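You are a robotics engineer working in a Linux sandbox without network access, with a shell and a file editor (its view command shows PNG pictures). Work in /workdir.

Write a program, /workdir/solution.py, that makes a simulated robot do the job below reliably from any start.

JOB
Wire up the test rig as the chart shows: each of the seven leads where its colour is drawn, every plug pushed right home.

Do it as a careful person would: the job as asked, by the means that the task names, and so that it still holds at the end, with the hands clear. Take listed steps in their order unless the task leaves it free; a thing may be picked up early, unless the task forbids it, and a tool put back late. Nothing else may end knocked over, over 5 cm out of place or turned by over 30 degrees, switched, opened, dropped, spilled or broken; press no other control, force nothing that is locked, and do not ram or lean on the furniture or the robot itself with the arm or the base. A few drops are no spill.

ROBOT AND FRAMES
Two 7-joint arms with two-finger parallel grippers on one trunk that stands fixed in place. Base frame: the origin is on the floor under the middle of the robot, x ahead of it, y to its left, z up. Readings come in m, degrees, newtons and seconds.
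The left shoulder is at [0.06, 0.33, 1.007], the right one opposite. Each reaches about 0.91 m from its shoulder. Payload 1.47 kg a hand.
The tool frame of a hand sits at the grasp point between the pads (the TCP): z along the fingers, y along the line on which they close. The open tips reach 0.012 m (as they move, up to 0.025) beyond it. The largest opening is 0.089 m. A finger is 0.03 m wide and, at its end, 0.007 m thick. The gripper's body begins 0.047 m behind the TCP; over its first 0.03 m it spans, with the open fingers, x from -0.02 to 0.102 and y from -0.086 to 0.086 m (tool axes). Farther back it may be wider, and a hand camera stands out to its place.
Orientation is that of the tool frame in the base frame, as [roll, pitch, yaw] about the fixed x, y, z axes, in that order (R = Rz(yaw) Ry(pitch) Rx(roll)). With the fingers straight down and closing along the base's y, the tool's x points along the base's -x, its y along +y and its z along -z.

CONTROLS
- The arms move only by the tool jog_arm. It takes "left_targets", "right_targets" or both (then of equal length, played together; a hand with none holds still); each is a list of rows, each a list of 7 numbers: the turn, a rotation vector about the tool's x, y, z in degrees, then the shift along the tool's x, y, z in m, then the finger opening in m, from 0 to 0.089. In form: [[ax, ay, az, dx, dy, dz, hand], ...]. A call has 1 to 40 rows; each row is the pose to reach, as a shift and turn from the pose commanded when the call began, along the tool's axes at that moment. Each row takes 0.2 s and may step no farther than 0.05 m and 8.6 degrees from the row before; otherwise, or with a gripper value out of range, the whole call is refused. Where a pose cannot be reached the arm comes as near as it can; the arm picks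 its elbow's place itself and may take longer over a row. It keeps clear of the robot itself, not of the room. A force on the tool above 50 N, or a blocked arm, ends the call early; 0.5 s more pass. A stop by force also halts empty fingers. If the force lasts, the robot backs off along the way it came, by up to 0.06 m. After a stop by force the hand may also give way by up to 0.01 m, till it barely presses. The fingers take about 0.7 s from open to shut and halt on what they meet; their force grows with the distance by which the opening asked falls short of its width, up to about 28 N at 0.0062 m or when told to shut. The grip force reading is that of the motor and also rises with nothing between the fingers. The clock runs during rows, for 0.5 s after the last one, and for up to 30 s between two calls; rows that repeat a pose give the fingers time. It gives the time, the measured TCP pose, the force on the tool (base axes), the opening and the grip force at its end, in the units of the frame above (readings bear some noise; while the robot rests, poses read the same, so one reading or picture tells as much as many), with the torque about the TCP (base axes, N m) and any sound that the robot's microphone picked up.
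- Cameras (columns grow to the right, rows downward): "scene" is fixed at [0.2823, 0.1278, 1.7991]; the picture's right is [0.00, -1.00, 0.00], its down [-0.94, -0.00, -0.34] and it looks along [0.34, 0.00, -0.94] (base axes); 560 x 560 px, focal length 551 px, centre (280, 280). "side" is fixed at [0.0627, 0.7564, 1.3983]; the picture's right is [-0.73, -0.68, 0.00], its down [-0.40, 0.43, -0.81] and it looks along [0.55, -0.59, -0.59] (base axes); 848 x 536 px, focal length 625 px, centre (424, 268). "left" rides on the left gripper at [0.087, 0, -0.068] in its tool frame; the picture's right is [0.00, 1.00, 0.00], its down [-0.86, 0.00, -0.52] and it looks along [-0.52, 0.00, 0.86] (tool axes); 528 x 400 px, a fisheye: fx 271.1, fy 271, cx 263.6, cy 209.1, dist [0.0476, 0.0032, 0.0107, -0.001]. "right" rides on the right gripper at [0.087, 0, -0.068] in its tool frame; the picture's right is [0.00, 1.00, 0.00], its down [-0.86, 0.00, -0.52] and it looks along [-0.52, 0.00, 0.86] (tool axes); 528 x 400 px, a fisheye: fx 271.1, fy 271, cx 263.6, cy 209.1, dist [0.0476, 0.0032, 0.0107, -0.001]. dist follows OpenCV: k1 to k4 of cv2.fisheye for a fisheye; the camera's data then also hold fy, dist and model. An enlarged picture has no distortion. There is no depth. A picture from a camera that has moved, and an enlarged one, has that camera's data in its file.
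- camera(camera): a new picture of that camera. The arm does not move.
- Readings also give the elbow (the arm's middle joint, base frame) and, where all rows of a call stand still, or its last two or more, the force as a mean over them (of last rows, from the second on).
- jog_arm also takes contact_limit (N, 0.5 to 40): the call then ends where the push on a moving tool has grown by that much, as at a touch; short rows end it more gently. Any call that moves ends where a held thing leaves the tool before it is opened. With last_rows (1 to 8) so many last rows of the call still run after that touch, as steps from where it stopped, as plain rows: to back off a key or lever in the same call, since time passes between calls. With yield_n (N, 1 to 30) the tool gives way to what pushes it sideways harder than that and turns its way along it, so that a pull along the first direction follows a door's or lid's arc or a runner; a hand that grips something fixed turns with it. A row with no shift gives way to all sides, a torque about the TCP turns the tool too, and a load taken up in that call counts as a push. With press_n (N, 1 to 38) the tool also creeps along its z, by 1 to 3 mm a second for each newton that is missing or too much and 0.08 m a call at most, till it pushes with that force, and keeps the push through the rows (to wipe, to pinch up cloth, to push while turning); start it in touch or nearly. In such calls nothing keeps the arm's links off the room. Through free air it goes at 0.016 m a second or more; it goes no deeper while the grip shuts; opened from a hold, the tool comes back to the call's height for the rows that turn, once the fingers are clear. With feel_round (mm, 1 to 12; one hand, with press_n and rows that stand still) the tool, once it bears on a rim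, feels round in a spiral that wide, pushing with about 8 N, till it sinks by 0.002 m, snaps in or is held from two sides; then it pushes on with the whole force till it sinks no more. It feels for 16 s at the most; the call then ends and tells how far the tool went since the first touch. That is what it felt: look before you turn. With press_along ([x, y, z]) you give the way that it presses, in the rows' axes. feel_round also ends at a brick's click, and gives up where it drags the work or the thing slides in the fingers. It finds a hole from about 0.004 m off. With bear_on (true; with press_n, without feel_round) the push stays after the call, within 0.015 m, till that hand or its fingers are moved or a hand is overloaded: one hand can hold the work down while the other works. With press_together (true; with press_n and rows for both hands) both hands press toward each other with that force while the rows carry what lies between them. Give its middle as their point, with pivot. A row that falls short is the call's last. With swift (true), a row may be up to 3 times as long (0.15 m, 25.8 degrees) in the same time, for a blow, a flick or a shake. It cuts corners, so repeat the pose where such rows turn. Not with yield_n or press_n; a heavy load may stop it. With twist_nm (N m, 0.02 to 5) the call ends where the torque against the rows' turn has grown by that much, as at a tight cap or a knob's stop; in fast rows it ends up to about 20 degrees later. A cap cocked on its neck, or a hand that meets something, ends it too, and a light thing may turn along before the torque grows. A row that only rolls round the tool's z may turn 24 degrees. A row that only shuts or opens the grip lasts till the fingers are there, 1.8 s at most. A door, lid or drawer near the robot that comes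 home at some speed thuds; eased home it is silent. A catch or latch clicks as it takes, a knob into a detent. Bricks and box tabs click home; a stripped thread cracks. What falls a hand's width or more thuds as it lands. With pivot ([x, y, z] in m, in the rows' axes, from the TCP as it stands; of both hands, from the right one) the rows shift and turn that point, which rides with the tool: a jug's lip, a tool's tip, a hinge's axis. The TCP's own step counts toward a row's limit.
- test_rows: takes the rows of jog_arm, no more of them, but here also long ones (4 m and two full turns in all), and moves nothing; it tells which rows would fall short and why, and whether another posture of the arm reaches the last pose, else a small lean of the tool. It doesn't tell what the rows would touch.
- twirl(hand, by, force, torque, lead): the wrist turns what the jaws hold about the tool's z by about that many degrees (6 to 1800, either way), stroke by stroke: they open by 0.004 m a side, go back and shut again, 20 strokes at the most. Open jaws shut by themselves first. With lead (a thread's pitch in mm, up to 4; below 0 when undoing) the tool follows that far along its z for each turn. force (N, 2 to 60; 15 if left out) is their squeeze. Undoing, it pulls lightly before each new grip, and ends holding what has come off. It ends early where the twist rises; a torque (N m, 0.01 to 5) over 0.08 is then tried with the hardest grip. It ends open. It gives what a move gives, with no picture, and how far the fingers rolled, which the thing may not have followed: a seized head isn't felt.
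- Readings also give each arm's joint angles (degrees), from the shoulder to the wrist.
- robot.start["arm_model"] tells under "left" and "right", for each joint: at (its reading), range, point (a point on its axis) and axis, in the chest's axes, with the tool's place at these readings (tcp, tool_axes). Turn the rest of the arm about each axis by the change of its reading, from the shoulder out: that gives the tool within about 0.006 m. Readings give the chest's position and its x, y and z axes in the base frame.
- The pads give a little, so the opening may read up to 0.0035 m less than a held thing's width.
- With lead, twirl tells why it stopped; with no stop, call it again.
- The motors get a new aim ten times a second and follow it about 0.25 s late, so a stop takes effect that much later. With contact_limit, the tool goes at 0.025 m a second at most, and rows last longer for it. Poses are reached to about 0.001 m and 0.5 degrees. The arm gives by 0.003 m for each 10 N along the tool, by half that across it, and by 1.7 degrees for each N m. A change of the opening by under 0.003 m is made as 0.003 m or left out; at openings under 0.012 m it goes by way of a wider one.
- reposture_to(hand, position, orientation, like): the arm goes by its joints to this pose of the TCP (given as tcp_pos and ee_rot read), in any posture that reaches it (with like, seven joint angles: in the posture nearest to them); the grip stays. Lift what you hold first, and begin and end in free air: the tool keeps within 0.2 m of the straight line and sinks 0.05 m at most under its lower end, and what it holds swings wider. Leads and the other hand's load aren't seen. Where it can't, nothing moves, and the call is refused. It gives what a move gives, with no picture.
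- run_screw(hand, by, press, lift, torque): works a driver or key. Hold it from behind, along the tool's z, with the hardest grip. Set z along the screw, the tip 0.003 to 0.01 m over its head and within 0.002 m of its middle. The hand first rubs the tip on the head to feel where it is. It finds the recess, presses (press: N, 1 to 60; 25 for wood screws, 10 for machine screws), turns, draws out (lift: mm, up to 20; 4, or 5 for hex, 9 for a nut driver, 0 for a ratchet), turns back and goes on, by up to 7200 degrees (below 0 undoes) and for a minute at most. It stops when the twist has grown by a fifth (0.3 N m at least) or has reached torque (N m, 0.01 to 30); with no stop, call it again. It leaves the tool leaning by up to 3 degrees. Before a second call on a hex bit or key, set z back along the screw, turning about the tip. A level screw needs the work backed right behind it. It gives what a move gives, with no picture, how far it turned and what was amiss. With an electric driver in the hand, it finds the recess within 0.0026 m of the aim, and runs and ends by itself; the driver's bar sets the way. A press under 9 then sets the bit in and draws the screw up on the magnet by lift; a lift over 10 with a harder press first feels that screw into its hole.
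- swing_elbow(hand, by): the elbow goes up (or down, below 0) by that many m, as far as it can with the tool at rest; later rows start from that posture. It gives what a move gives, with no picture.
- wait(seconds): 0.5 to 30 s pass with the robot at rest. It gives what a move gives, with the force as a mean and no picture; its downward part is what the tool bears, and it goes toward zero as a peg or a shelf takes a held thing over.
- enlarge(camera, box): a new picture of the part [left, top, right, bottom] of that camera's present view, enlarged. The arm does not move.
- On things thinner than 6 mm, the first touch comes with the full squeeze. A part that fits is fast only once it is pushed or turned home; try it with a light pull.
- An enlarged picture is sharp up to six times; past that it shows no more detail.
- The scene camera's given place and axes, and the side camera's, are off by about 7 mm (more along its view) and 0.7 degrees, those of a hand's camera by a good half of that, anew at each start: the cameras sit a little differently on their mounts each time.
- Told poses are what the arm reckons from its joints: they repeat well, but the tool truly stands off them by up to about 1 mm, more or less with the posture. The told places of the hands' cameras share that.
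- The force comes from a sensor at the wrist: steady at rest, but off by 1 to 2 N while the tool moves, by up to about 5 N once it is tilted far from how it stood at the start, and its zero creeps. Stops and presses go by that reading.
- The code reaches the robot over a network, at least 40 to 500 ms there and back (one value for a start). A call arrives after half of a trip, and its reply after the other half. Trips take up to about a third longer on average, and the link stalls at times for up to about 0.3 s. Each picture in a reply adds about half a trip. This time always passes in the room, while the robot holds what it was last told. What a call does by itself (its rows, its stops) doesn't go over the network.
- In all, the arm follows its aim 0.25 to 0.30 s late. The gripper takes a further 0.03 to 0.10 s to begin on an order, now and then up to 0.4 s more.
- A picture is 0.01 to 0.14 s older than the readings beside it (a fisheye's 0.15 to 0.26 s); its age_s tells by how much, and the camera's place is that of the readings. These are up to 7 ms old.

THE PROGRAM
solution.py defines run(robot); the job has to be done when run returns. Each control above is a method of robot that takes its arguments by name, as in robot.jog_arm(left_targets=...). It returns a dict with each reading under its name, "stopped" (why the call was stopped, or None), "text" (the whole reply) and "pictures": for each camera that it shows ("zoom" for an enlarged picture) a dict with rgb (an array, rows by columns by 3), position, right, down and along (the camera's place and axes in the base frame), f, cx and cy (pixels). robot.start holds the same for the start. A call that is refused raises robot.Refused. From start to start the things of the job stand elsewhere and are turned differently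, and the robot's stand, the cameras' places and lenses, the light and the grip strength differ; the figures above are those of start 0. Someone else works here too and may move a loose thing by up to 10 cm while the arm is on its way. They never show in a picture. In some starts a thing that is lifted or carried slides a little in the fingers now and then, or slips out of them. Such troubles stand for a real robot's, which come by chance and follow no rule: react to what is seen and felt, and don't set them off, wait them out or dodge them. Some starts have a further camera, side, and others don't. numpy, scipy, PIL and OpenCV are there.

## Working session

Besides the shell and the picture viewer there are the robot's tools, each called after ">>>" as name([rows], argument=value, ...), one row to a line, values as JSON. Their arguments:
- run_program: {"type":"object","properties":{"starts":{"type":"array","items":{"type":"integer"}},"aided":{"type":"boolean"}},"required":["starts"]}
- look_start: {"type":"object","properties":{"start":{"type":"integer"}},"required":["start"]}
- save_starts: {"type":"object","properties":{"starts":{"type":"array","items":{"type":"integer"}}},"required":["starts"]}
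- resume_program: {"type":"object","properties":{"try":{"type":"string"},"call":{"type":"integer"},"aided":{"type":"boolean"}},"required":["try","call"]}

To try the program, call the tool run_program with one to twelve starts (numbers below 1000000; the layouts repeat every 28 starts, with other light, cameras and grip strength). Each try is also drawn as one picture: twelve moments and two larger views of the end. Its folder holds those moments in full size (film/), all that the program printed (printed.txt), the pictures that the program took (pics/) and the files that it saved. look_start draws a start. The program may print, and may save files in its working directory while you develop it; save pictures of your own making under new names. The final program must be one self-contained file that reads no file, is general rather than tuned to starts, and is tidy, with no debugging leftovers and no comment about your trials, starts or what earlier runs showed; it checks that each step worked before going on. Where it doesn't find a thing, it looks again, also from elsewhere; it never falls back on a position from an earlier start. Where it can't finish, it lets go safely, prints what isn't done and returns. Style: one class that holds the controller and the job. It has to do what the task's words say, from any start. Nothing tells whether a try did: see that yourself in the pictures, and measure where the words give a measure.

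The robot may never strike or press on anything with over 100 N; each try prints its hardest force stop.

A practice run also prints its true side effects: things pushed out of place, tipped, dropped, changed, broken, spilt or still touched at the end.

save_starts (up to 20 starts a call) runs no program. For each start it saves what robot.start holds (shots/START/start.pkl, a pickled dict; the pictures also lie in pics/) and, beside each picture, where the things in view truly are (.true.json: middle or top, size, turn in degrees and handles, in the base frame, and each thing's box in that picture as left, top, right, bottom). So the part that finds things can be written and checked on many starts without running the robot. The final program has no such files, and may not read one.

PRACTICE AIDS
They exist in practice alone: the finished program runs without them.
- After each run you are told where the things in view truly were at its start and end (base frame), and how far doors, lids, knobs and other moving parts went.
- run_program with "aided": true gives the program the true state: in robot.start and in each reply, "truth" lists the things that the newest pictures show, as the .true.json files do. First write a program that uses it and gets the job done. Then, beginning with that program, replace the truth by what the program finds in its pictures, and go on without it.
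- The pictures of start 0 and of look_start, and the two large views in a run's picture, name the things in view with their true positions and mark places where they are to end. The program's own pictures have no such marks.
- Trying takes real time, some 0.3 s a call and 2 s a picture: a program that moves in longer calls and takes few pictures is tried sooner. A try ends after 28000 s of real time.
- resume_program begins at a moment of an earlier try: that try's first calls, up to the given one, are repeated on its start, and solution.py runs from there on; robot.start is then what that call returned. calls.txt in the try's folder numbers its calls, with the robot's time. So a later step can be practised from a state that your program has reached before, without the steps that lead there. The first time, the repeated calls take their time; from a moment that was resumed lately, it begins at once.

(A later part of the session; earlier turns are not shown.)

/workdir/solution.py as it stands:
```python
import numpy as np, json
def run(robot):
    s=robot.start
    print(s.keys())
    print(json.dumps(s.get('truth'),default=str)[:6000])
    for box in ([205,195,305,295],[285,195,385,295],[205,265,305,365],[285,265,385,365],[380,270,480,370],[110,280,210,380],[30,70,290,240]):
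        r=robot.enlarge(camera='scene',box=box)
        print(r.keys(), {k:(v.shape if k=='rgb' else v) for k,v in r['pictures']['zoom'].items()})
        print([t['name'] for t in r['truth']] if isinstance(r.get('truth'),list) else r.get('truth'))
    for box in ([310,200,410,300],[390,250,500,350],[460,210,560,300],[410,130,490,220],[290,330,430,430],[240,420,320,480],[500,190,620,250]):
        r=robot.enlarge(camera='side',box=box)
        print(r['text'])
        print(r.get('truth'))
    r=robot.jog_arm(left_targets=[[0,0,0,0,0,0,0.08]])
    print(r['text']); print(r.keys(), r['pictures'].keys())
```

View /workdir/tmp/a.png

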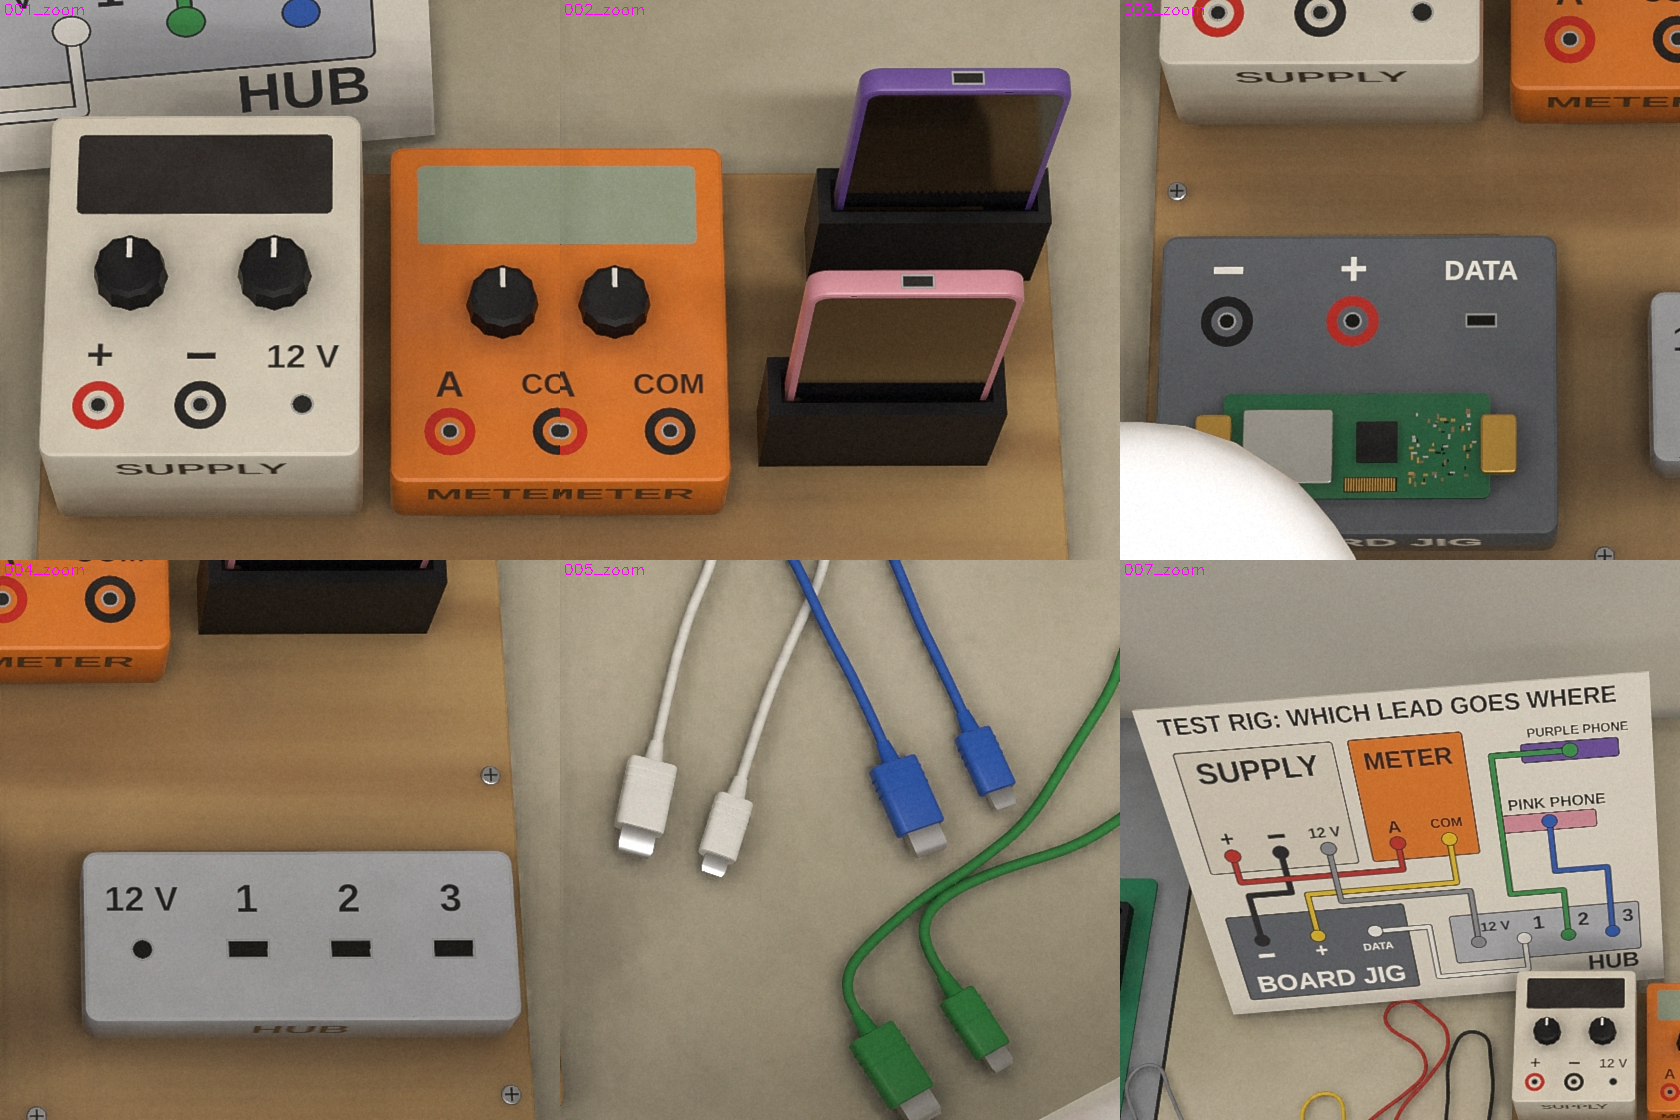

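View /workdir/tmp/b.png

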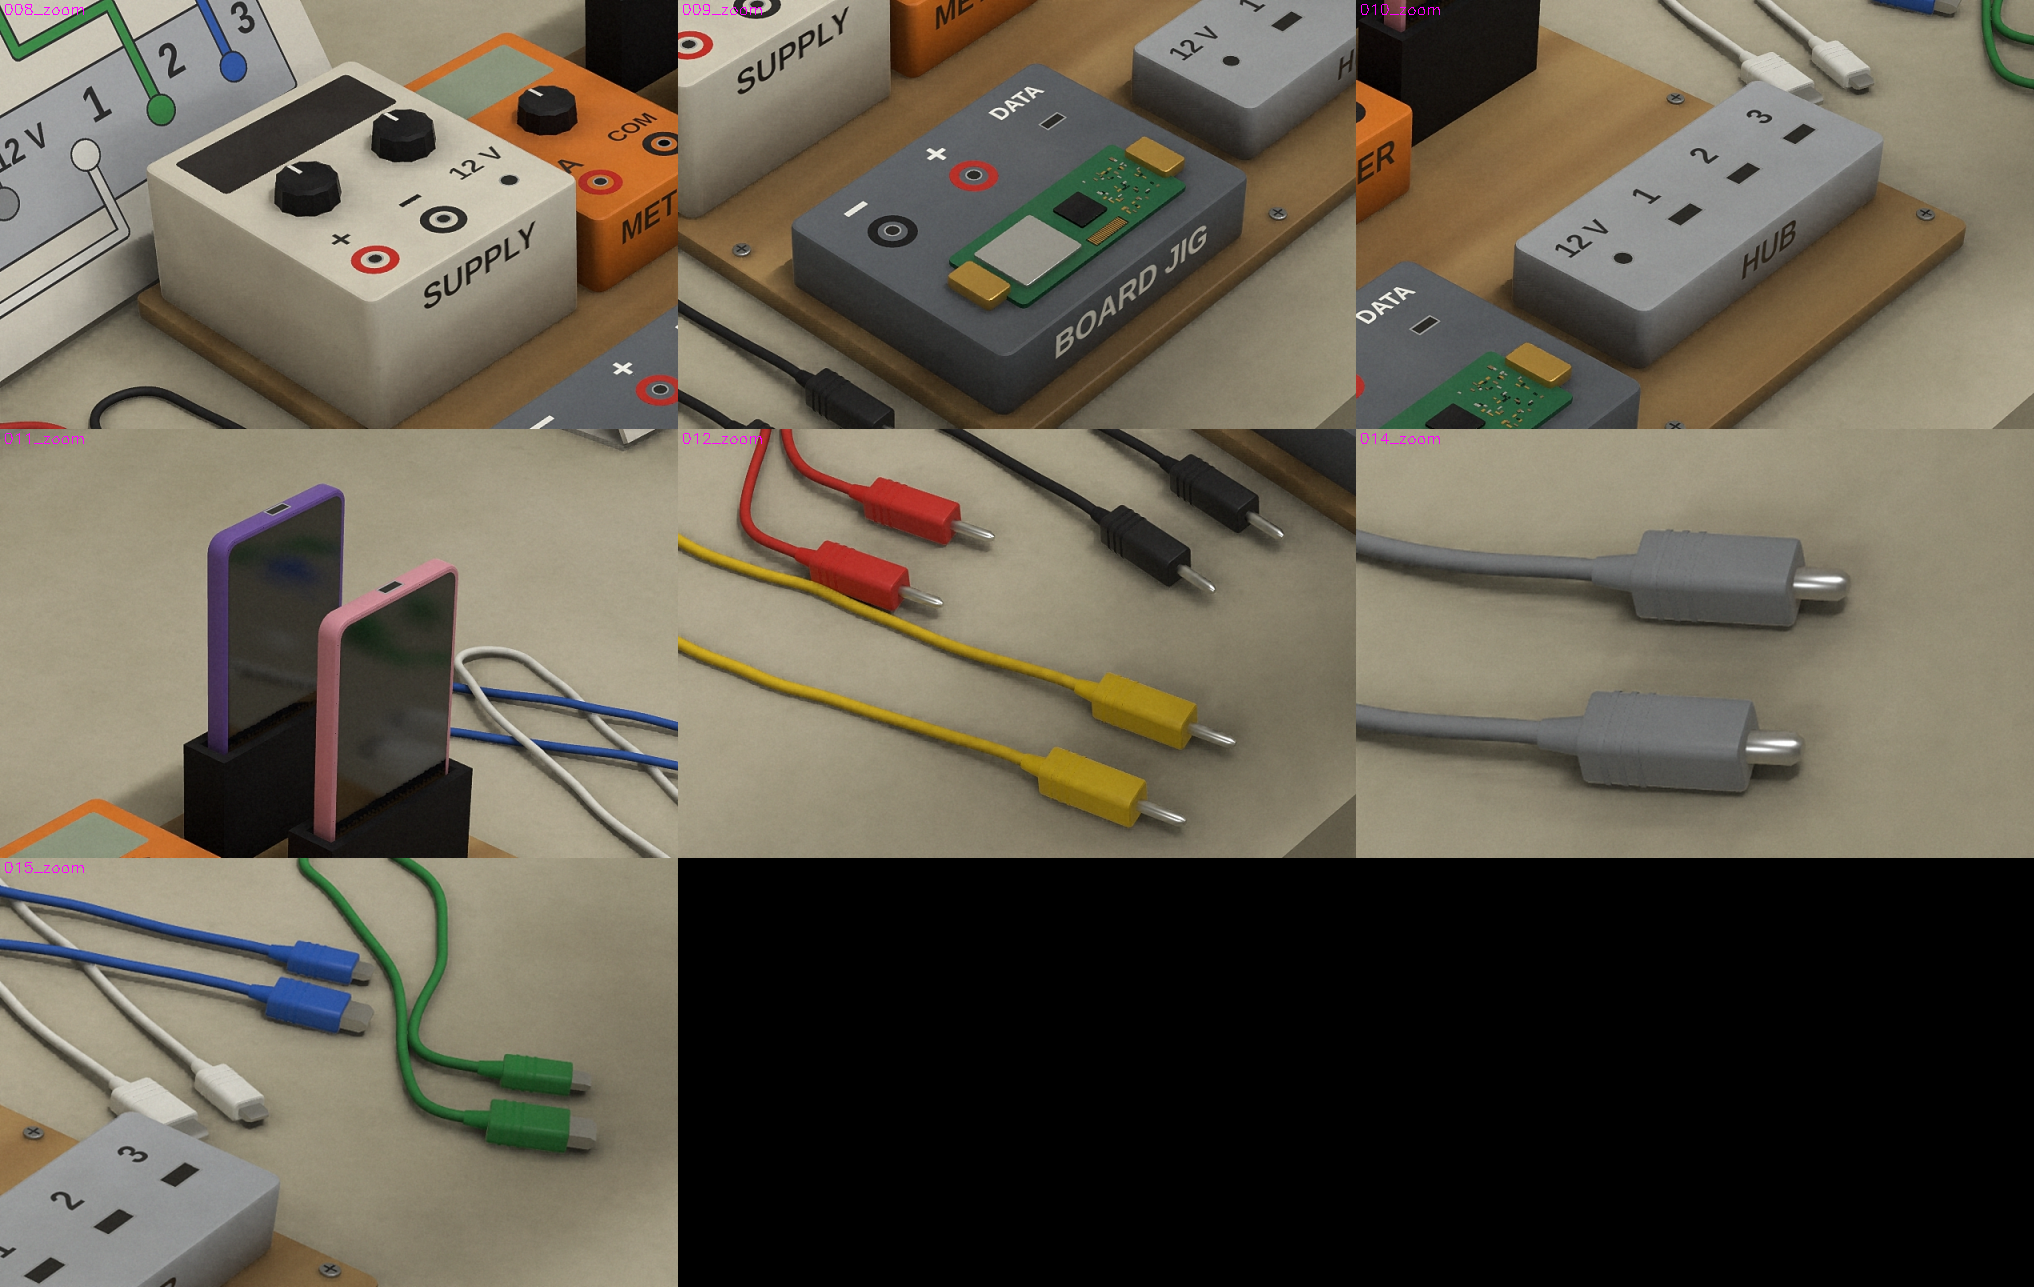

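```bash
cd /workdir; python3 - <<'E'
import json,numpy as np
for s in range(28):
    d=json.load(open(f'/workdir/shots/{s}/pics/000_scene.true.json'))
    o=[]
    for t in d['things']:
        if 'plug' in t['name']: o.append(f"{t['name'][:2]}({t['centre'][0]:.2f},{t['centre'][1]:.2f},{t['centre'][2]*1000:.0f},{t.get('yaw',0):.0f},{t.get('tilt')})")
    print(s,' '.join(o[::2]),o[-1], d['things'][-1]['corners'][:2])
E
```

```text
0 bl(0.53,0.31,756,-89,90) re(0.59,0.38,756,-72,90) ye(0.47,0.39,756,-73,90) gr(0.51,0.53,756,-51,90) wh(0.59,-0.11,754,-106,90) wh(0.58,-0.14,754,-111,90) [[0.615, -0.199, 0.755], [0.627, -0.229, 0.754]]
1 bl(0.48,0.35,756,-73,90) re(0.55,0.46,756,-79,90) ye(0.44,0.46,756,-80,90) gr(0.57,0.60,756,-76,90) wh(0.47,-0.06,754,-91,90) wh(0.47,-0.09,754,-91,90) [[0.512, -0.168, 0.754], [0.707, -0.174, 0.752]]
2 bl(0.63,0.32,756,-74,90) re(0.54,0.37,756,-95,90) ye(0.62,0.45,756,-104,90) gr(0.62,0.53,756,-75,90) wh(0.62,-0.09,754,-112,90) wh(0.61,-0.12,754,-112,90) [[0.538, -0.1, 0.754], [0.551, -0.131, 0.754]]
3 bl(0.52,0.20,756,-76,90) re(0.52,0.29,756,-122,90) ye(0.42,0.38,756,-93,90) gr(0.51,0.46,756,-64,90) wh(0.47,-0.22,754,-62,90) wh(0.48,-0.25,754,-62,90) [[0.346, -0.198, 0.755], [0.526, -0.27, 0.753]]
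4 bl(0.48,0.33,756,-103,90) re(0.38,0.31,756,-84,90) ye(0.49,0.46,756,-113,90) gr(0.50,0.54,756,-113,90) wh(0.34,-0.09,754,-76,90) wh(0.37,-0.10,754,-77,90) [[0.454, -0.218, 0.754], [0.648, -0.234, 0.752]]
5 bl(0.58,0.20,756,-89,90) re(0.50,0.30,756,-84,90) ye(0.58,0.34,756,-95,90) gr(0.58,0.43,756,-80,90) wh(0.59,-0.20,754,-60,90) wh(0.60,-0.23,754,-60,90) [[0.563, -0.246, 0.754], [0.563, -0.28, 0.754]]
6 bl(0.66,0.35,756,-125,90) re(0.54,0.38,756,-113,90) ye(0.54,0.45,756,-124,90) gr(0.56,0.59,756,-107,90) wh(0.64,-0.04,754,-98,90) wh(0.63,-0.08,754,-98,90) [[0.577, -0.134, 0.754], [0.556, -0.161, 0.754]]
7 bl(0.49,0.15,756,-73,90) re(0.58,0.21,756,-90,90) ye(0.47,0.27,756,-66,90) gr(0.54,0.39,756,-119,90) wh(0.54,-0.25,754,-65,90) wh(0.55,-0.28,754,-65,90) [[0.484, -0.312, 0.754], [0.671, -0.346, 0.752]]
8 bl(0.41,0.31,756,-48,88) re(0.40,0.41,756,-124,90) ye(0.45,0.45,756,-61,88) gr(0.45,0.53,756,-99,90) wh(0.48,-0.12,754,-78,90) wh(0.49,-0.15,754,-78,90) [[0.4, -0.202, 0.754], [0.591, -0.211, 0.752]]
9 bl(0.57,0.27,756,-68,90) re(0.53,0.35,756,-124,90) ye(0.43,0.40,756,-104,90) gr(0.51,0.49,756,-92,90) wh(0.56,-0.18,754,-89,90) wh(0.56,-0.21,754,-89,90) [[0.467, -0.194, 0.754], [0.627, -0.288, 0.752]]
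10 bl(0.63,0.22,756,-57,90) re(0.58,0.31,756,-115,90) ye(0.52,0.38,756,-107,90) gr(0.59,0.45,756,-76,90) wh(0.50,-0.21,754,-104,90) wh(0.49,-0.24,754,-104,90) [[0.616, -0.276, 0.754], [0.618, -0.31, 0.754]]
11 bl(0.59,0.35,756,-82,90) re(0.50,0.44,756,-95,90) ye(0.52,0.51,756,-91,90) gr(0.60,0.58,756,-59,90) wh(0.56,-0.04,754,-59,90) wh(0.58,-0.07,754,-59,90) [[0.475, -0.049, 0.754], [0.628, -0.133, 0.752]]
12 bl(0.63,0.24,756,-73,90) re(0.55,0.31,756,-86,90) ye(0.56,0.38,756,-93,90) gr(0.54,0.48,756,-90,90) wh(0.52,-0.14,754,-105,90) wh(0.51,-0.17,754,-105,90) [[0.67, -0.284, 0.754], [0.864, -0.294, 0.752]]
13 bl(0.56,0.20,756,-106,90) re(0.51,0.28,756,-90,90) ye(0.58,0.38,756,-112,90) gr(0.50,0.44,756,-100,90) wh(0.48,-0.19,754,-109,90) wh(0.47,-0.22,754,-109,90) [[0.574, -0.262, 0.754], [0.576, -0.296, 0.754]]
14 bl(0.55,0.32,756,-87,90) re(0.43,0.40,756,-94,90) ye(0.52,0.45,756,-63,90) gr(0.59,0.55,756,-122,90) wh(0.53,-0.16,754,-88,90) wh(0.53,-0.19,754,-88,90) [[0.447, -0.167, 0.754], [0.607, -0.225, 0.758]]
15 bl(0.55,0.17,756,-111,90) re(0.49,0.23,756,-106,90) ye(0.42,0.31,756,-92,90) gr(0.44,0.40,756,-97,90) wh(0.53,-0.25,754,-100,90) wh(0.52,-0.28,754,-100,90) [[0.442, -0.339, 0.754], [0.605, -0.438, 0.752]]
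16 bl(0.40,0.15,756,-95,90) re(0.47,0.24,756,-86,90) ye(0.44,0.35,756,-91,89) gr(0.38,0.40,756,-113,90) wh(0.47,-0.23,754,-91,90) wh(0.47,-0.27,754,-91,90) [[0.464, -0.346, 0.754], [0.651, -0.4, 0.752]]
17 bl(0.49,0.36,756,-115,90) re(0.63,0.42,756,-122,90) ye(0.49,0.47,756,-68,90) gr(0.52,0.58,756,-104,90) wh(0.44,-0.01,754,-82,90) wh(0.46,-0.03,754,-86,90) [[0.494, -0.133, 0.754], [0.639, -0.245, 0.76]]
18 bl(0.53,0.32,756,-103,90) re(0.51,0.40,756,-82,90) ye(0.58,0.45,756,-100,90) gr(0.46,0.55,756,-94,90) wh(0.48,-0.16,754,-34,90) wh(0.48,-0.11,754,-56,90) [[0.59, -0.23, 0.754], [0.781, -0.268, 0.752]]
19 bl(0.47,0.27,756,-98,90) re(0.61,0.34,756,-74,90) ye(0.47,0.40,756,-76,90) gr(0.63,0.48,756,-102,90) wh(0.54,-0.14,754,-110,90) wh(0.53,-0.16,754,-108,90) [[0.51, -0.223, 0.754], [0.507, -0.253, 0.754]]
20 bl(0.37,0.32,756,-108,90) re(0.38,0.39,756,-71,90) ye(0.46,0.45,756,-121,90) gr(0.53,0.53,756,-100,90) wh(0.39,-0.09,754,-92,90) wh(0.39,-0.13,754,-92,90) [[0.491, -0.242, 0.754], [0.659, -0.333, 0.752]]
21 bl(0.48,0.21,756,-95,90) re(0.52,0.29,756,-88,90) ye(0.46,0.36,756,-83,90) gr(0.54,0.44,756,-89,90) wh(0.61,-0.22,754,-108,90) wh(0.60,-0.25,754,-108,90) [[0.609, -0.303, 0.755], [0.683, -0.479, 0.752]]
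22 bl(0.47,0.16,756,-73,90) re(0.45,0.23,756,-84,90) ye(0.58,0.32,756,-117,90) gr(0.43,0.40,756,-73,90) wh(0.41,-0.24,754,-98,90) wh(0.42,-0.28,754,-105,90) [[0.566, -0.308, 0.756], [0.57, -0.332, 0.756]]
23 bl(0.52,0.26,756,-94,90) re(0.58,0.35,756,-99,90) ye(0.45,0.35,756,-119,90) gr(0.54,0.48,756,-89,90) wh(0.53,-0.16,754,-83,90) wh(0.53,-0.19,754,-83,90) [[0.44, -0.176, 0.754], [0.601, -0.264, 0.752]]
24 bl(0.43,0.31,756,-109,90) re(0.53,0.38,756,-84,90) ye(0.37,0.39,756,-96,90) gr(0.49,0.55,756,-123,90) wh(0.52,-0.09,754,-61,90) wh(0.54,-0.12,754,-61,90) [[0.377, -0.188, 0.754], [0.559, -0.258, 0.752]]
25 bl(0.52,0.26,756,-82,90) re(0.59,0.33,756,-64,90) ye(0.50,0.34,756,-122,90) gr(0.56,0.49,756,-109,90) wh(0.52,-0.14,754,-104,90) wh(0.52,-0.17,754,-104,90) [[0.584, -0.255, 0.754], [0.754, -0.35, 0.752]]
26 bl(0.53,0.32,756,-76,89) re(0.45,0.32,756,-76,90) ye(0.42,0.40,756,-97,90) gr(0.45,0.55,756,-96,90) wh(0.49,-0.10,754,-107,90) wh(0.48,-0.13,754,-109,90) [[0.53, -0.179, 0.755], [0.543, -0.213, 0.754]]
27 bl(0.61,0.30,756,-102,90) re(0.55,0.38,756,-104,90) ye(0.53,0.46,756,-73,90) gr(0.61,0.56,756,-107,90) wh(0.66,-0.11,754,-101,90) wh(0.65,-0.14,754,-101,90) [[0.608, -0.188, 0.754], [0.77, -0.29, 0.753]]
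```

```bash
cd /workdir; python3 - <<'E'
import pickle,numpy as np
for s in range(0,28):
    d=pickle.load(open(f'shots/{s}/start.pkl','rb'))
    p=d['pictures']
    print(s,d['left_joint angles'],d['right_joint angles'],d['left_ee_rot'],d['right_ee_rot'],p['left']['f'],p['left']['cx'],p['left']['cy'],p['left'].get('dist'),p['left']['rgb'].shape,p['side']['position'])
E
python3 -c "import cv2,scipy,numpy;print(cv2.__version__,scipy.__version__,numpy.__version__)"; pip list 2>/dev/null | head -40
```

```text
0 [61.0, -32.5, -23.3, 120.6, -12.4, 89.8, -139.0] [53.6, -20.8, -16.0, 112.4, -5.7, 87.7, -141.1] [179.9, 0.0, 179.9] [180.0, 0.1, 179.9] 271.1 263.6 209.1 [ 0.0476  0.0032  0.0107 -0.001 ] (400, 528, 3) [0.0627 0.7564 1.3983]
1 [-56.1, -36.9, 37.8, 125.6, 21.6, 85.4, 153.9] [37.5, -10.5, 1.4, 103.1, 0.3, 87.3, -141.2] [-180.0, 0.0, 180.0] [179.9, 0.1, -180.0] 271.1 263.6 209.1 [ 0.0476  0.0032  0.0107 -0.001 ] (400, 528, 3) [0.4542 0.7643 1.6851]
2 [80.9, -45.5, -46.8, 127.4, -31.3, 87.7, -134.3] [37.0, -7.1, -7.8, 115.8, -1.1, 71.3, -150.5] [-179.8, 0.0, -179.8] [-179.9, 0.0, -179.9] 271.1 263.6 209.1 [ 0.0476  0.0032  0.0107 -0.001 ] (400, 528, 3) [0.3513 0.8408 1.4883]
3 [39.9, -11.3, -13.1, 121.3, -2.8, 69.7, -152.1] [112.9, -38.9, -86.7, 100.8, -39.1, 83.7, -147.8] [180.0, 0.0, 179.9] [-180.0, 0.0, 180.0] 271.1 263.6 209.1 [ 0.0476  0.0032  0.0107 -0.001 ] (400, 528, 3) [0.0525 0.7563 1.4353]
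4 [62.4, -31.3, -23.9, 119.2, -12.2, 89.7, -138.4] [30.1, -5.3, 0.0, 108.9, 0.0, 76.4, -149.9] [-179.9, 0.1, 179.9] [-179.9, 0.0, 180.0] 271.1 263.6 209.1 [ 0.0476  0.0032  0.0107 -0.001 ] (400, 528, 3) [0.1409 0.6247 1.6802]
5 [52.1, -19.4, -14.4, 114.4, -4.8, 84.4, -141.0] [79.7, -33.1, -46.4, 121.5, -23.5, 83.4, -138.7] [-180.0, 0.0, -179.9] [-179.9, 0.0, -180.0] 271.1 263.6 209.1 [ 0.0476  0.0032  0.0107 -0.001 ] (400, 528, 3) [-0.0625 -0.4327  1.4   ]
6 [82.8, -42.6, -45.9, 121.5, -29.2, 90.9, -134.9] [43.3, -13.0, -4.9, 107.4, -1.1, 85.7, -141.3] [180.0, 0.1, -179.9] [180.0, -0.1, 180.0] 271.1 263.6 209.1 [ 0.0476  0.0032  0.0107 -0.001 ] (400, 528, 3) [0.5049 0.861  1.5347]
7 [39.1, -15.2, -14.4, 124.2, -3.9, 70.6, -153.5] [79.1, -34.4, -46.4, 123.3, -24.4, 82.5, -138.4] [180.0, 0.0, -179.9] [179.9, 0.1, 179.9] 271.1 263.6 209.1 [ 0.0476  0.0032  0.0107 -0.001 ] (400, 528, 3) [0.6117 0.5502 1.6475]
8 [83.3, -40.3, -46.8, 120.9, -28.2, 89.2, -135.2] [8.6, 9.0, 22.9, 88.0, -3.5, 83.7, -148.4] [-180.0, 0.1, -179.9] [180.0, 0.0, -179.9] 271.1 263.6 209.1 [ 0.0476  0.0032  0.0107 -0.001 ] (400, 528, 3) [ 0.2661 -0.5705  1.5086]
9 [84.5, -34.3, -49.3, 120.8, -25.5, 83.8, -136.3] [52.9, -9.6, -23.2, 113.6, -3.8, 75.1, -149.1] [-180.0, 0.1, 180.0] [179.9, 0.1, 180.0] 271.1 263.6 209.1 [ 0.0476  0.0032  0.0107 -0.001 ] (400, 528, 3) [0.3639 0.8351 1.421 ]
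10 [61.2, -26.4, -22.8, 118.6, -9.9, 86.2, -138.8] [79.1, -34.3, -43.5, 115.1, -22.8, 91.2, -139.8] [-180.0, -0.2, -180.0] [180.0, -0.1, -179.6] 271.1 263.6 209.1 [ 0.0476  0.0032  0.0107 -0.001 ] (400, 528, 3) [ 0.5267 -0.9726  1.775 ]
11 [57.0, -43.2, -43.5, 126.1, -28.1, 88.4, -156.7] [5.3, 8.0, 26.0, 86.6, -3.5, 86.2, -148.7] [180.0, 0.0, 180.0] [-180.0, 0.0, -180.0] 271.1 263.6 209.1 [ 0.0476  0.0032  0.0107 -0.001 ] (400, 528, 3) [0.007  0.8336 1.4131]
12 [39.5, -15.9, -14.4, 119.0, -4.0, 76.4, -153.4] [65.1, -29.1, -25.3, 115.9, -12.0, 90.7, -137.6] [180.0, 0.0, -180.0] [179.9, 0.0, 180.0] 271.1 263.6 209.1 [ 0.0476  0.0032  0.0107 -0.001 ] (400, 528, 3) [0.4716 0.5964 1.6895]
13 [40.3, -11.9, -13.0, 113.2, -2.7, 78.4, -151.9] [79.1, -34.6, -46.7, 124.1, -24.7, 82.0, -138.2] [-180.0, 0.0, -180.0] [180.0, 0.1, -180.0] 271.1 263.6 209.1 [ 0.0476  0.0032  0.0107 -0.001 ] (400, 528, 3) [0.0635 0.9952 1.616 ]
14 [36.0, -25.7, -16.1, 124.6, -6.9, 80.4, -157.2] [58.4, -20.8, -19.5, 112.5, -6.8, 87.2, -139.7] [-179.9, -0.1, -179.9] [180.0, 0.0, 180.0] 271.1 263.6 209.1 [ 0.0476  0.0032  0.0107 -0.001 ] (400, 528, 3) [ 0.9456 -0.197   1.6772]
15 [27.2, -7.1, 1.5, 110.7, 0.2, 76.4, -151.3] [77.4, -37.6, -42.1, 116.7, -24.2, 92.8, -139.5] [179.9, 0.0, -179.9] [180.0, 0.0, -179.9] 271.1 263.6 209.1 [ 0.0476  0.0032  0.0107 -0.001 ] (400, 528, 3) [ 0.4474 -0.6343  1.5902]
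16 [51.8, -8.1, -22.0, 114.8, -3.0, 72.5, -148.9] [80.5, -31.7, -46.6, 119.9, -22.6, 83.6, -138.9] [-179.8, 0.1, -179.7] [180.0, 0.1, -180.0] 271.1 263.6 209.1 [ 0.0476  0.0032  0.0107 -0.001 ] (400, 528, 3) [0.2272 0.6501 1.5249]
17 [-83.0, -16.4, 24.4, 124.5, 7.1, 70.6, 118.1] [46.2, -15.5, -8.2, 112.5, -2.2, 82.7, -141.4] [180.0, 0.0, -180.0] [179.9, 0.1, 179.9] 271.1 263.6 209.1 [ 0.0476  0.0032  0.0107 -0.001 ] (400, 528, 3) [0.0833 0.8687 1.9841]
18 [38.8, -18.7, -15.4, 123.6, -5.1, 74.5, -154.5] [82.8, -22.7, -49.5, 118.0, -17.4, 77.8, -140.6] [180.0, 0.0, -179.9] [180.0, 0.0, 179.9] 271.1 263.6 209.1 [ 0.0476  0.0032  0.0107 -0.001 ] (400, 528, 3) [0.0424 1.126  1.5493]
19 [39.7, -14.8, -14.1, 117.6, -3.7, 76.8, -153.1] [55.0, -21.7, -17.2, 113.1, -6.4, 87.7, -140.8] [-180.0, 0.0, -180.0] [-180.0, 0.1, -180.0] 271.1 263.6 209.1 [ 0.0476  0.0032  0.0107 -0.001 ] (400, 528, 3) [0.2546 0.7734 1.4778]
20 [36.3, -23.9, -15.3, 119.1, -6.1, 84.1, -156.9] [53.4, -19.5, -15.4, 110.9, -5.2, 87.9, -141.0] [180.0, -0.1, -179.8] [180.0, 0.1, 180.0] 271.1 263.6 209.1 [ 0.0476  0.0032  0.0107 -0.001 ] (400, 528, 3) [0.0753 0.8064 1.4092]
21 [61.3, -27.1, -23.0, 119.2, -10.3, 86.1, -138.7] [84.4, -24.8, -49.4, 114.8, -18.8, 82.5, -139.7] [180.0, 0.0, 180.0] [-180.0, 0.0, -179.9] 271.1 263.6 209.1 [ 0.0476  0.0032  0.0107 -0.001 ] (400, 528, 3) [0.2584 0.7203 1.445 ]
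22 [40.4, -11.2, -13.0, 116.5, -2.6, 74.5, -151.7] [64.3, -30.2, -25.1, 117.8, -12.3, 90.1, -137.7] [-180.0, -0.1, 180.0] [180.0, 0.0, -180.0] 271.1 263.6 209.1 [ 0.0476  0.0032  0.0107 -0.001 ] (400, 528, 3) [0.1793 0.7047 1.3883]
23 [38.9, -17.3, -14.5, 117.3, -4.2, 79.4, -154.0] [81.9, -26.7, -49.6, 122.8, -20.6, 76.1, -139.5] [-179.8, 0.0, -179.8] [180.0, 0.0, -180.0] 271.1 263.6 209.1 [ 0.0476  0.0032  0.0107 -0.001 ] (400, 528, 3) [0.1083 0.7043 1.5161]
24 [62.6, -35.2, -24.5, 121.8, -13.9, 90.8, -138.0] [47.1, -18.1, -10.1, 118.3, -3.2, 79.7, -141.9] [180.0, 0.1, -180.0] [-180.0, 0.0, -179.9] 271.1 263.6 209.1 [ 0.0476  0.0032  0.0107 -0.001 ] (400, 528, 3) [0.091  0.8695 1.4154]
25 [36.8, -23.0, -15.3, 120.2, -6.0, 82.1, -156.4] [63.3, -31.2, -24.8, 121.7, -12.6, 86.9, -137.7] [-180.0, 0.0, 180.0] [179.9, 0.2, -179.9] 271.1 263.6 209.1 [ 0.0476  0.0032  0.0107 -0.001 ] (400, 528, 3) [0.5202 0.9764 1.8252]
26 [83.8, -44.3, -44.4, 117.8, -29.4, 96.1, -134.4] [47.0, -15.0, -8.7, 108.7, -2.3, 86.1, -141.3] [-179.9, 0.0, -179.7] [-179.9, 0.1, -179.9] 271.1 263.6 209.1 [ 0.0476  0.0032  0.0107 -0.001 ] (400, 528, 3) [1.0000e-04 1.2923e+00 2.0153e+00]
27 [44.7, -29.3, -22.3, 116.7, -10.8, 90.8, -155.2] [34.7, -6.3, -5.1, 110.9, -0.5, 75.3, -150.1] [179.9, 0.0, 180.0] [180.0, 0.0, 179.9] 271.1 263.6 209.1 [ 0.0476  0.0032  0.0107 -0.001 ] (400, 528, 3) [0.1276 1.0836 1.6342]
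4.12.0 1.16.1 2.3.5
```

```bash
cd /workdir; mkdir -p dev; cat > dev/base.py <<'E'
import time, pickle
import numpy as np, cv2
from scipy.spatial.transform import Rotation as Rot
np.set_printoptions(precision=4,suppress=True,linewidth=160)
def unit(v): v=np.asarray(v,float); return v/np.linalg.norm(v)
def Rz(d): return Rot.from_euler('z',d,degrees=True).as_matrix()
def Ry(d): return Rot.from_euler('y',d,degrees=True).as_matrix()
def Rx(d): return Rot.from_euler('x',d,degrees=True).as_matrix()
DOWN=np.diag([-1.,1,-1])
def tool(yaw,lean):
    """lean>0: fingers point away from robot (camera low); lean<0: toward robot (camera high)"""
    return Rz(yaw)@Ry(-lean)@DOWN
class B:
    def __init__(s,robot):
        s.r=robot; s.last=robot.start; s.gap={h:min(0.089,robot.start[h+'_finger_gap']) for h in('left','right')}; s.n=0; s.log=[]
    def pose(s,h):
        return np.array(s.last[h+'_tcp_pos']),Rot.from_euler('xyz',s.last[h+'_ee_rot'],degrees=True).as_matrix()
    def rows(s,h,p,R,gap,step=0.045,ang=8.0,hold=0):
        p0,R0=s.pose(h)
        d=R0.T@(np.asarray(p)-p0); rv=Rot.from_matrix(R0.T@R).as_rotvec(degrees=True)
        n=max(1,int(np.ceil(max(np.linalg.norm(d)/step,np.linalg.norm(rv)/ang))))
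        rows=[[*(rv*k/n),*(d*k/n),gap] for k in range(1,n+1)]
        return [[float(x) for x in r] for r in rows+[rows[-1]]*hold]
    def move(s,h,p=None,R=None,gap=None,step=0.045,ang=8.0,hold=0,say=True,**kw):
        p0,R0=s.pose(h)
        p=p0 if p is None else np.asarray(p,float); R=R0 if R is None else R
        if gap is not None: s.gap[h]=gap
        t=time.time()
        s.last=s.r.jog_arm(**{h+'_targets':s.rows(h,p,R,s.gap[h],step,ang,hold)},**kw)
        if say: s.say(h,p,R,time.time()-t)
        return s.last
    def say(s,h,p=None,R=None,dt=0):
        p1,R1=s.pose(h); L=s.last
        e='' if p is None else f'err {(p1-p)*1000} {np.degrees(Rot.from_matrix(R1@R.T).magnitude()):.1f}'
        print(f"t={L['clock']} {h} p={p1} {e} F={L[h+'_wrist_force']} T={L[h+'_wrist_torque']} gap={L[h+'_finger_gap']} g={L[h+'_gripper_force']} q={L[h+'_joint angles']} stop={L['stopped']} real={dt:.1f}")
        known=('clock','left_','right_','chest','left joints','right joints')
        for l in L['text'].split('\n'):
            if not l.startswith(known): print('   >',l)
    def keep(s,tag,pic,h=None):
        d=dict(pic); d['tag']=tag
        for hh in('left','right'): d[hh+'_pose']=s.pose(hh)
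        d['gap']={hh:s.last[hh+'_finger_gap'] for hh in('left','right')}
        s.n+=1; pickle.dump(d,open(f'{s.n:03d}_{tag}.pkl','wb')); return d
    def cam(s,c,tag=None):
        r=s.r.camera(camera=c); return s.keep(tag or c,r['pictures'][c])
    def zoom(s,c,box,tag=None):
        r=s.r.enlarge(camera=c,box=[int(b) for b in box]); return s.keep(tag or 'z'+c,r['pictures']['zoom'])
    def zoom_at(s,c,P,half,tag=None):
        if c in('left','right'):
            pic=dict(s.r.start['pictures'][c]) if c in s.r.start.get('pictures',{}) else dict(f=271.1,fy=271.0,cx=263.6,cy=209.1,dist=np.array([0.0476,0.0032,0.0107,-0.001]),model='fisheye')
            p,R=s.pose(c)
            pic.update(position=p+R@[0.087,0,-0.068],right=R@[0,1,0],down=R@[-0.855,0,-0.518],along=R@[-0.518,0,0.855])
            W,H=528,400
        else:
            pic=s.fixed(c); H,W=pic['rgb'].shape[:2]
        u,v=project(pic,np.array([P]))[0]
        hw=half*W/H
        u=np.clip(u,hw,W-hw); v=np.clip(v,half,H-half)
        return s.zoom(c,[u-hw,v-half,u+hw,v+half],tag)
    def fixed(s,c):
        if not hasattr(s,'_f'): s._f=dict(s.r.start.get('pictures',{}))
        if c not in s._f: s._f[c]=s.r.camera(camera=c)['pictures'][c]
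        return s._f[c]
def project(pic,P):
    A=np.array([pic['right'],pic['down'],pic['along']]); q=(np.asarray(P,float)-pic['position'])@A.T
    if pic.get('model')=='fisheye':
        r=np.hypot(q[...,0],q[...,1]); th=np.arctan2(r,q[...,2]); k=pic['dist']
        td=th*(1+k[0]*th**2+k[1]*th**4+k[2]*th**6+k[3]*th**8); sc=td/np.maximum(r,1e-12)
    else: sc=1/q[...,2]
    return np.stack([pic['cx']+pic['f']*q[...,0]*sc,pic['cy']+pic.get('fy',pic['f'])*q[...,1]*sc],-1)
def ray(pic,uv):
    uv=np.asarray(uv,float); x=(uv[...,0]-pic['cx'])/pic['f']; y=(uv[...,1]-pic['cy'])/pic.get('fy',pic['f'])
    if pic.get('model')=='fisheye':
        td=np.hypot(x,y); th=td.copy(); k=pic['dist']
        for _ in range(12): th=td/(1+k[0]*th**2+k[1]*th**4+k[2]*th**6+k[3]*th**8)
        sc=np.sin(th)/np.maximum(td,1e-12); q=np.stack([x*sc,y*sc,np.cos(th)],-1)
    else: q=np.stack([x,y,np.ones_like(x)],-1); q/=np.linalg.norm(q,axis=-1,keepdims=True)
    return q@np.array([pic['right'],pic['down'],pic['along']])
def onplane(pic,uv,z):
    d=ray(pic,uv); return pic['position']+d*((z-pic['position'][2])/d[...,2])[...,None]
def triang(pics,uvs):
    A=np.zeros((3,3));b=np.zeros(3)
    for p,uv in zip(pics,uvs):
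        d=unit(ray(p,np.array(uv,float))); M=np.eye(3)-np.outer(d,d); A+=M; b+=M@p['position']
    return np.linalg.solve(A,b)
E
cat > dev/e1.py <<'E'
def run(robot):
    b=B(robot)
    T=time.time()
    # gripper seen side-on by the other hand
    b.move('left',[0.45,0.20,1.0],tool(90,0),0.089)
    b.move('right',[0.45,-0.06,1.0],tool(90,45),0.089)
    for g in (0.089,0.03,0.012,0.0):
        b.move('left',gap=g,hold=3)
        b.zoom_at('right',[0.45,0.2,1.04],100,f'grip{g}')
    b.move('left',gap=0.012,hold=3)
    b.cam('left'); b.zoom_at('left',b.pose('left')[0],100)
    b.move('left',[0.45,0.20,1.0],tool(0,0),0.089)
    for g in (0.089,0.03,0.012):
        b.move('left',gap=g,hold=3)
        b.zoom_at('right',[0.45,0.2,1.04],100,f'gripb{g}')
    b.cam('right')
    b.move('right',[0.40,-0.25,1.05],tool(0,0),0.089)
    b.move('left',gap=0.089)
    for p,R in (([0.62,0.13,1.0],tool(0,-25)),([0.55,0.13,1.0],tool(0,0)),([0.62,0.0,1.0],tool(0,-25)),([0.55,0.0,1.0],tool(0,0)),([0.62,0.08,1.0],tool(-60,0)),([0.55,0.4,0.95],tool(0,-25))):
        b.move('left',p,R); t=time.time(); b.cam('left'); print('pic',time.time()-t)
        t=time.time();b.zoom('left',[132,40,396,240]); print('zoom',time.time()-t)
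    print('total',time.time()-T)
E
cat dev/base.py dev/e1.py > solution.py
```

```text
(no output)
```

>>> run_program(starts=[0])

```text
start 0: the program ran to its end; ended at 52 s after 41 calls; force stops 0; side effects: none; picture: runs/004_start0/film.png
truly, at the start (base frame, m): black lead middle [0.658, 0.296, 0.753]; black plug middle [0.53, 0.311, 0.756], turned -89.0 degrees; black plug middle [0.531, 0.277, 0.756], turned -89.0 degrees; red lead middle [0.707, 0.357, 0.753]; red plug middle [0.59, 0.383, 0.756], turned -72.0 degrees; red plug middle [0.601, 0.351, 0.756], turned -72.0 degrees; yellow lead middle [0.596, 0.415, 0.753]; yellow plug middle [0.468, 0.393, 0.756], turned -73.0 degrees; yellow plug middle [0.478, 0.36, 0.756], turned -73.0 degrees; grey lead middle [0.625, 0.576, 0.753]; grey plug middle [0.506, 0.529, 0.756], turned -51.0 degrees; grey plug middle [0.527, 0.503, 0.756], turned -51.0 degrees; white lead middle [0.702, -0.17, 0.754]; white plug middle [0.592, -0.111, 0.754], turned -106.0 degrees; white plug middle [0.582, -0.139, 0.754], turned -111.0 degrees; blue lead middle [0.716, -0.179, 0.754]
truly, at the end (base frame, m): black lead middle [0.658, 0.296, 0.753]; black plug middle [0.53, 0.311, 0.756], turned -89.0 degrees; black plug middle [0.531, 0.277, 0.756], turned -89.0 degrees; red lead middle [0.707, 0.357, 0.753]; red plug middle [0.59, 0.383, 0.756], turned -72.0 degrees; red plug middle [0.601, 0.351, 0.756], turned -72.0 degrees; yellow lead middle [0.596, 0.415, 0.753]; yellow plug middle [0.468, 0.393, 0.756], turned -73.0 degrees; yellow plug middle [0.478, 0.36, 0.756], turned -73.0 degrees; grey lead middle [0.625, 0.576, 0.753]; grey plug middle [0.506, 0.529, 0.756], turned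 -51.0 degrees; grey plug middle [0.527, 0.503, 0.756], turned -51.0 degrees; white lead middle [0.702, -0.17, 0.754]; white plug middle [0.592, -0.111, 0.754], turned -106.0 degrees; white plug middle [0.582, -0.139, 0.754], turned -111.0 degrees; blue lead middle [0.716, -0.179, 0.754]
=0.1 q=[53.6, -14.6, -32.2, 124.3, -8.1, 68.5, -154.5] stop=None real=2.3
t=28.8 left p=[0.4496 0.2    0.9995] err [0. 0. 0.] 0.0 F=[-0.3, 0.3, 0.1] T=[-0.02, -0.04, -0.01] gap=0.0116 g=0.0 q=[53.6, -14.6, -32.2, 124.3, -8.1, 68.5, -154.5] stop=None real=1.8
t=32.7 right p=[ 0.4003 -0.2509  1.0503] err [ 0.3 -0.9  0.3] 0.4 F=[-0.2, -0.1, -0.2] T=[0.0, -0.02, 0.0] gap=0.0888 g=0.0 q=[112.5, -75.6, -49.0, 121.3, -53.1, 114.1, -112.5] stop=None real=3.7
t=34.3 left p=[0.4496 0.1999 0.9995] err [ 0.  -0.1  0. ] 0.0 F=[0.2, 0.0, -0.1] T=[0.01, 0.03, 0.0] gap=0.0888 g=0.2 q=[53.6, -14.6, -32.2, 124.3, -8.1, 68.5, -154.5] stop=None real=1.7
t=36.3 left p=[0.604  0.136  1.0011] err [-16.    6.    1.1] 2.8 F=[0.0, -0.3, -0.2] T=[0.03, 0.0, 0.0] gap=0.0888 g=0.1 q=[25.4, 53.3, -28.5, 32.7, 27.0, 118.8, -168.7] stop=None real=2.4
   > left hand out of reach, approached as far as the arm can: row 5 (row 5: the arm is stretched; short by 0.017 m and 2.0 degrees)
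pic 2.5462632179260254
zoom 2.1077721118927
t=38.7 left p=[0.5494 0.1307 1.0002] err [-0.6  0.7  0.2] 0.4 F=[-0.1, 0.4, 0.2] T=[-0.05, -0.02, -0.01] gap=0.0888 g=0.0 q=[50.1, 12.0, -31.1, 98.4, 6.7, 71.7, -162.6] stop=None real=1.9
pic 1.9314393997192383
zoom 2.0936920642852783
t=41.5 left p=[0.5974 0.0433 1.0006] err [-22.6  43.3   0.6] 8.4 F=[-0.4, -0.2, 0.1] T=[0.02, -0.06, -0.02] gap=0.0888 g=0.1 q=[30.3, 55.4, -21.2, 27.6, 24.1, 113.9, -157.2] stop=None real=2.3
   > left hand out of reach, approached as far as the arm can: row 3 (row 3: the arm is stretched; short by 0.013 m and 2.0 degrees)
pic 2.2678940296173096
zoom 1.9661014080047607
t=44.1 left p=[0.5495 0.0004 0.9999] err [-0.5  0.4 -0.1] 0.3 F=[0.1, -0.1, 0.0] T=[0.03, 0.01, 0.0] gap=0.0888 g=0.1 q=[55.1, 25.7, -28.1, 80.4, 12.1, 77.3, -153.3] stop=None real=1.8
pic 2.1731677055358887
zoom 1.799354076385498
t=47.9 left p=[0.6124 0.0724 1.    ] err [-7.6 -7.6  0. ] 6.6 F=[-0.1, 0.0, 0.1] T=[0.0, -0.03, -0.01] gap=0.0888 g=0.0 q=[-14.2, 78.5, 115.0, 69.3, -87.8, 117.2, -175.3] stop=None real=3.5
   > left hand out of reach, approached as far as the arm can: row 8 (row 8: joint 7 at its end (1 is at the shoulder); short by 0.011 m and 7.0 degrees)
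pic 2.409015417098999
zoom 2.0655317306518555
t=51.3 left p=[0.5497 0.3989 0.9496] err [-0.3 -1.1 -0.4] 0.4 F=[-0.2, -0.7, 0.2] T=[0.07, -0.05, -0.04] gap=0.0888 g=0.1 q=[-48.5, 85.4, 115.4, 74.8, -75.6, 137.0, -142.9] stop=None real=2.8
pic 2.1398890018463135
zoom 2.0388247966766357
total 97.92994618415833
```

```bash
cd /workdir; ls runs/*/ | tail -50
```

```text
runs/003_start0/:
calls.txt
film
film.png
pics
printed.txt
solution.py

runs/004_start0/:
001_grip0.089.pkl
002_grip0.03.pkl
003_grip0.012.pkl
004_grip0.0.pkl
005_left.pkl
006_zleft.pkl
007_gripb0.089.pkl
008_gripb0.03.pkl
009_gripb0.012.pkl
010_right.pkl
011_left.pkl
012_zleft.pkl
013_left.pkl
014_zleft.pkl
015_left.pkl
016_zleft.pkl
017_left.pkl
018_zleft.pkl
019_left.pkl
020_zleft.pkl
021_left.pkl
022_zleft.pkl
calls.txt
film
film.png
pics
printed.txt
solution.py
```

```bash
cd /workdir; cat > tmp/pk.py <<'E'
import sys,cv2,numpy as np,pickle
out,cols,sc=sys.argv[1],int(sys.argv[2]),float(sys.argv[3])
ims=[]
for f in sys.argv[4:]:
    im=pickle.load(open(f,'rb'))['rgb'][:,:,::-1].copy() if f.endswith('pkl') else cv2.imread(f)
    im=cv2.resize(im,None,fx=sc,fy=sc,interpolation=cv2.INTER_AREA if sc<1 else cv2.INTER_CUBIC)
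    cv2.putText(im,f.split('/')[-1][:-4],(3,14),0,0.5,(255,0,255),1); ims.append(im)
H=max(i.shape[0] for i in ims);W=max(i.shape[1] for i in ims)
ims=[cv2.copyMakeBorder(i,0,H-i.shape[0],0,W-i.shape[1],0) for i in ims]
while len(ims)%cols: ims.append(np.zeros_like(ims[0]))
cv2.imwrite(out,np.vstack([np.hstack(ims[i:i+cols]) for i in range(0,len(ims),cols)]))
E
R=runs/004_start0; python3 tmp/pk.py tmp/a.png 3 1 $R/00*.pkl; python3 tmp/pk.py tmp/b.png 4 0.9 $R/01[1-9]*.pkl $R/02*.pkl; head -12 $R/printed.txt | cut -c1-250
```

```text
t=3.2 left p=[0.4509 0.2001 1.0002] err [0.9 0.1 0.2] 0.2 F=[0.1, -0.1, -0.1] T=[0.03, 0.02, -0.01] gap=0.0888 g=0.0 q=[41.9, -13.1, -21.5, 124.3, -5.3, 68.1, -67.0] stop=None real=3.2
t=7.2 right p=[ 0.4379 -0.0705  1.0183] err [-12.1 -10.5  18.3] 14.8 F=[2.0, 0.3, 0.4] T=[-0.09, 0.24, 0.17] gap=0.0888 g=0.1 q=[135.0, -115.5, -50.4, 131.5, -83.2, 96.5, -175.3] stop=None real=4.2
   > right hand out of reach, approached as far as the arm can: row 12 (row 12: joint 2, 7 at its end (1 is at the shoulder); short by 0.011 m and 7.0 degrees)
t=8.9 left p=[0.4505 0.1998 1.0001] err [0.  0.  0.1] 0.0 F=[0.3, -0.2, 0.0] T=[0.03, 0.03, 0.0] gap=0.0888 g=0.0 q=[41.9, -13.2, -21.4, 124.4, -5.4, 68.0, -67.0] stop=None real=2.4
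t=11.4 left p=[0.4505 0.1998 1.0001] err [0. 0. 0.] 0.0 F=[0.2, 0.1, -0.1] T=[0.0, 0.03, 0.0] gap=0.0304 g=0.0 q=[41.9, -13.2, -21.4, 124.4, -5.4, 68.0, -67.0] stop=None real=2.2
t=13.7 left p=[0.4505 0.1998 1.0001] err [0. 0. 0.] 0.0 F=[0.0, 0.0, 0.0] T=[0.01, -0.01, 0.0] gap=0.0123 g=0.2 q=[41.9, -13.2, -21.4, 124.4, -5.4, 68.0, -67.0] stop=None real=1.9
t=15.9 left p=[0.4505 0.1998 1.0001] err [0. 0. 0.] 0.0 F=[0.1, -0.1, 0.0] T=[0.01, 0.01, 0.0] gap=0.0 g=20.7 q=[41.9, -13.2, -21.4, 124.4, -5.4, 68.0, -67.0] stop=None real=2.0
t=18.3 left p=[0.4505 0.1998 1.0001] err [0. 0. 0.] 0.0 F=[0.1, -0.2, 0.1] T=[0.03, 0.02, 0.01] gap=0.012 g=0.1 q=[41.9, -13.2, -21.4, 124.4, -5.4, 68.0, -67.0] stop=None real=2.1
t=22.4 left p=[0.4496 0.2001 0.9995] err [-0.4  0.1 -0.5] 0.3 F=[-0.3, 0.2, 0.1] T=[-0.01, -0.04, 0.0] gap=0.0888 g=0.1 q=[53.7, -14.7, -32.2, 124.3, -8.1, 68.6, -154.7] stop=None real=3.7
t=24.1 left p=[0.4496 0.2    0.9995] err [ 0.  -0.1  0. ] 0.2 F=[-0.2, 0.0, 0.1] T=[0.02, -0.02, -0.01] gap=0.0888 g=0.1 q=[53.6, -14.6, -32.2, 124.3, -8.1, 68.5, -154.5] stop=None real=1.5
t=26.5 left p=[0.4496 0.2    0.9995] err [0. 0. 0.] 0.0 F=[-0.4, 0.1, 0.3] T=[0.01, -0.06, 0.0] gap=0.0296 g=0.1 q=[53.6, -14.6, -32.2, 124.3, -8.1, 68.5, -154.5] stop=None real=2.3
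t=28.8 left p=[0.4496 0.2    0.9995] err [0. 0. 0.] 0.0 F=[-0.3, 0.3, 0.1] T=[-0.02, -0.04, -0.01] gap=0.0116 g=0.0 q=[53.6, -14.6, -32.2, 124.3, -8.1, 68.5, -154.5] stop=None real=1.8
```

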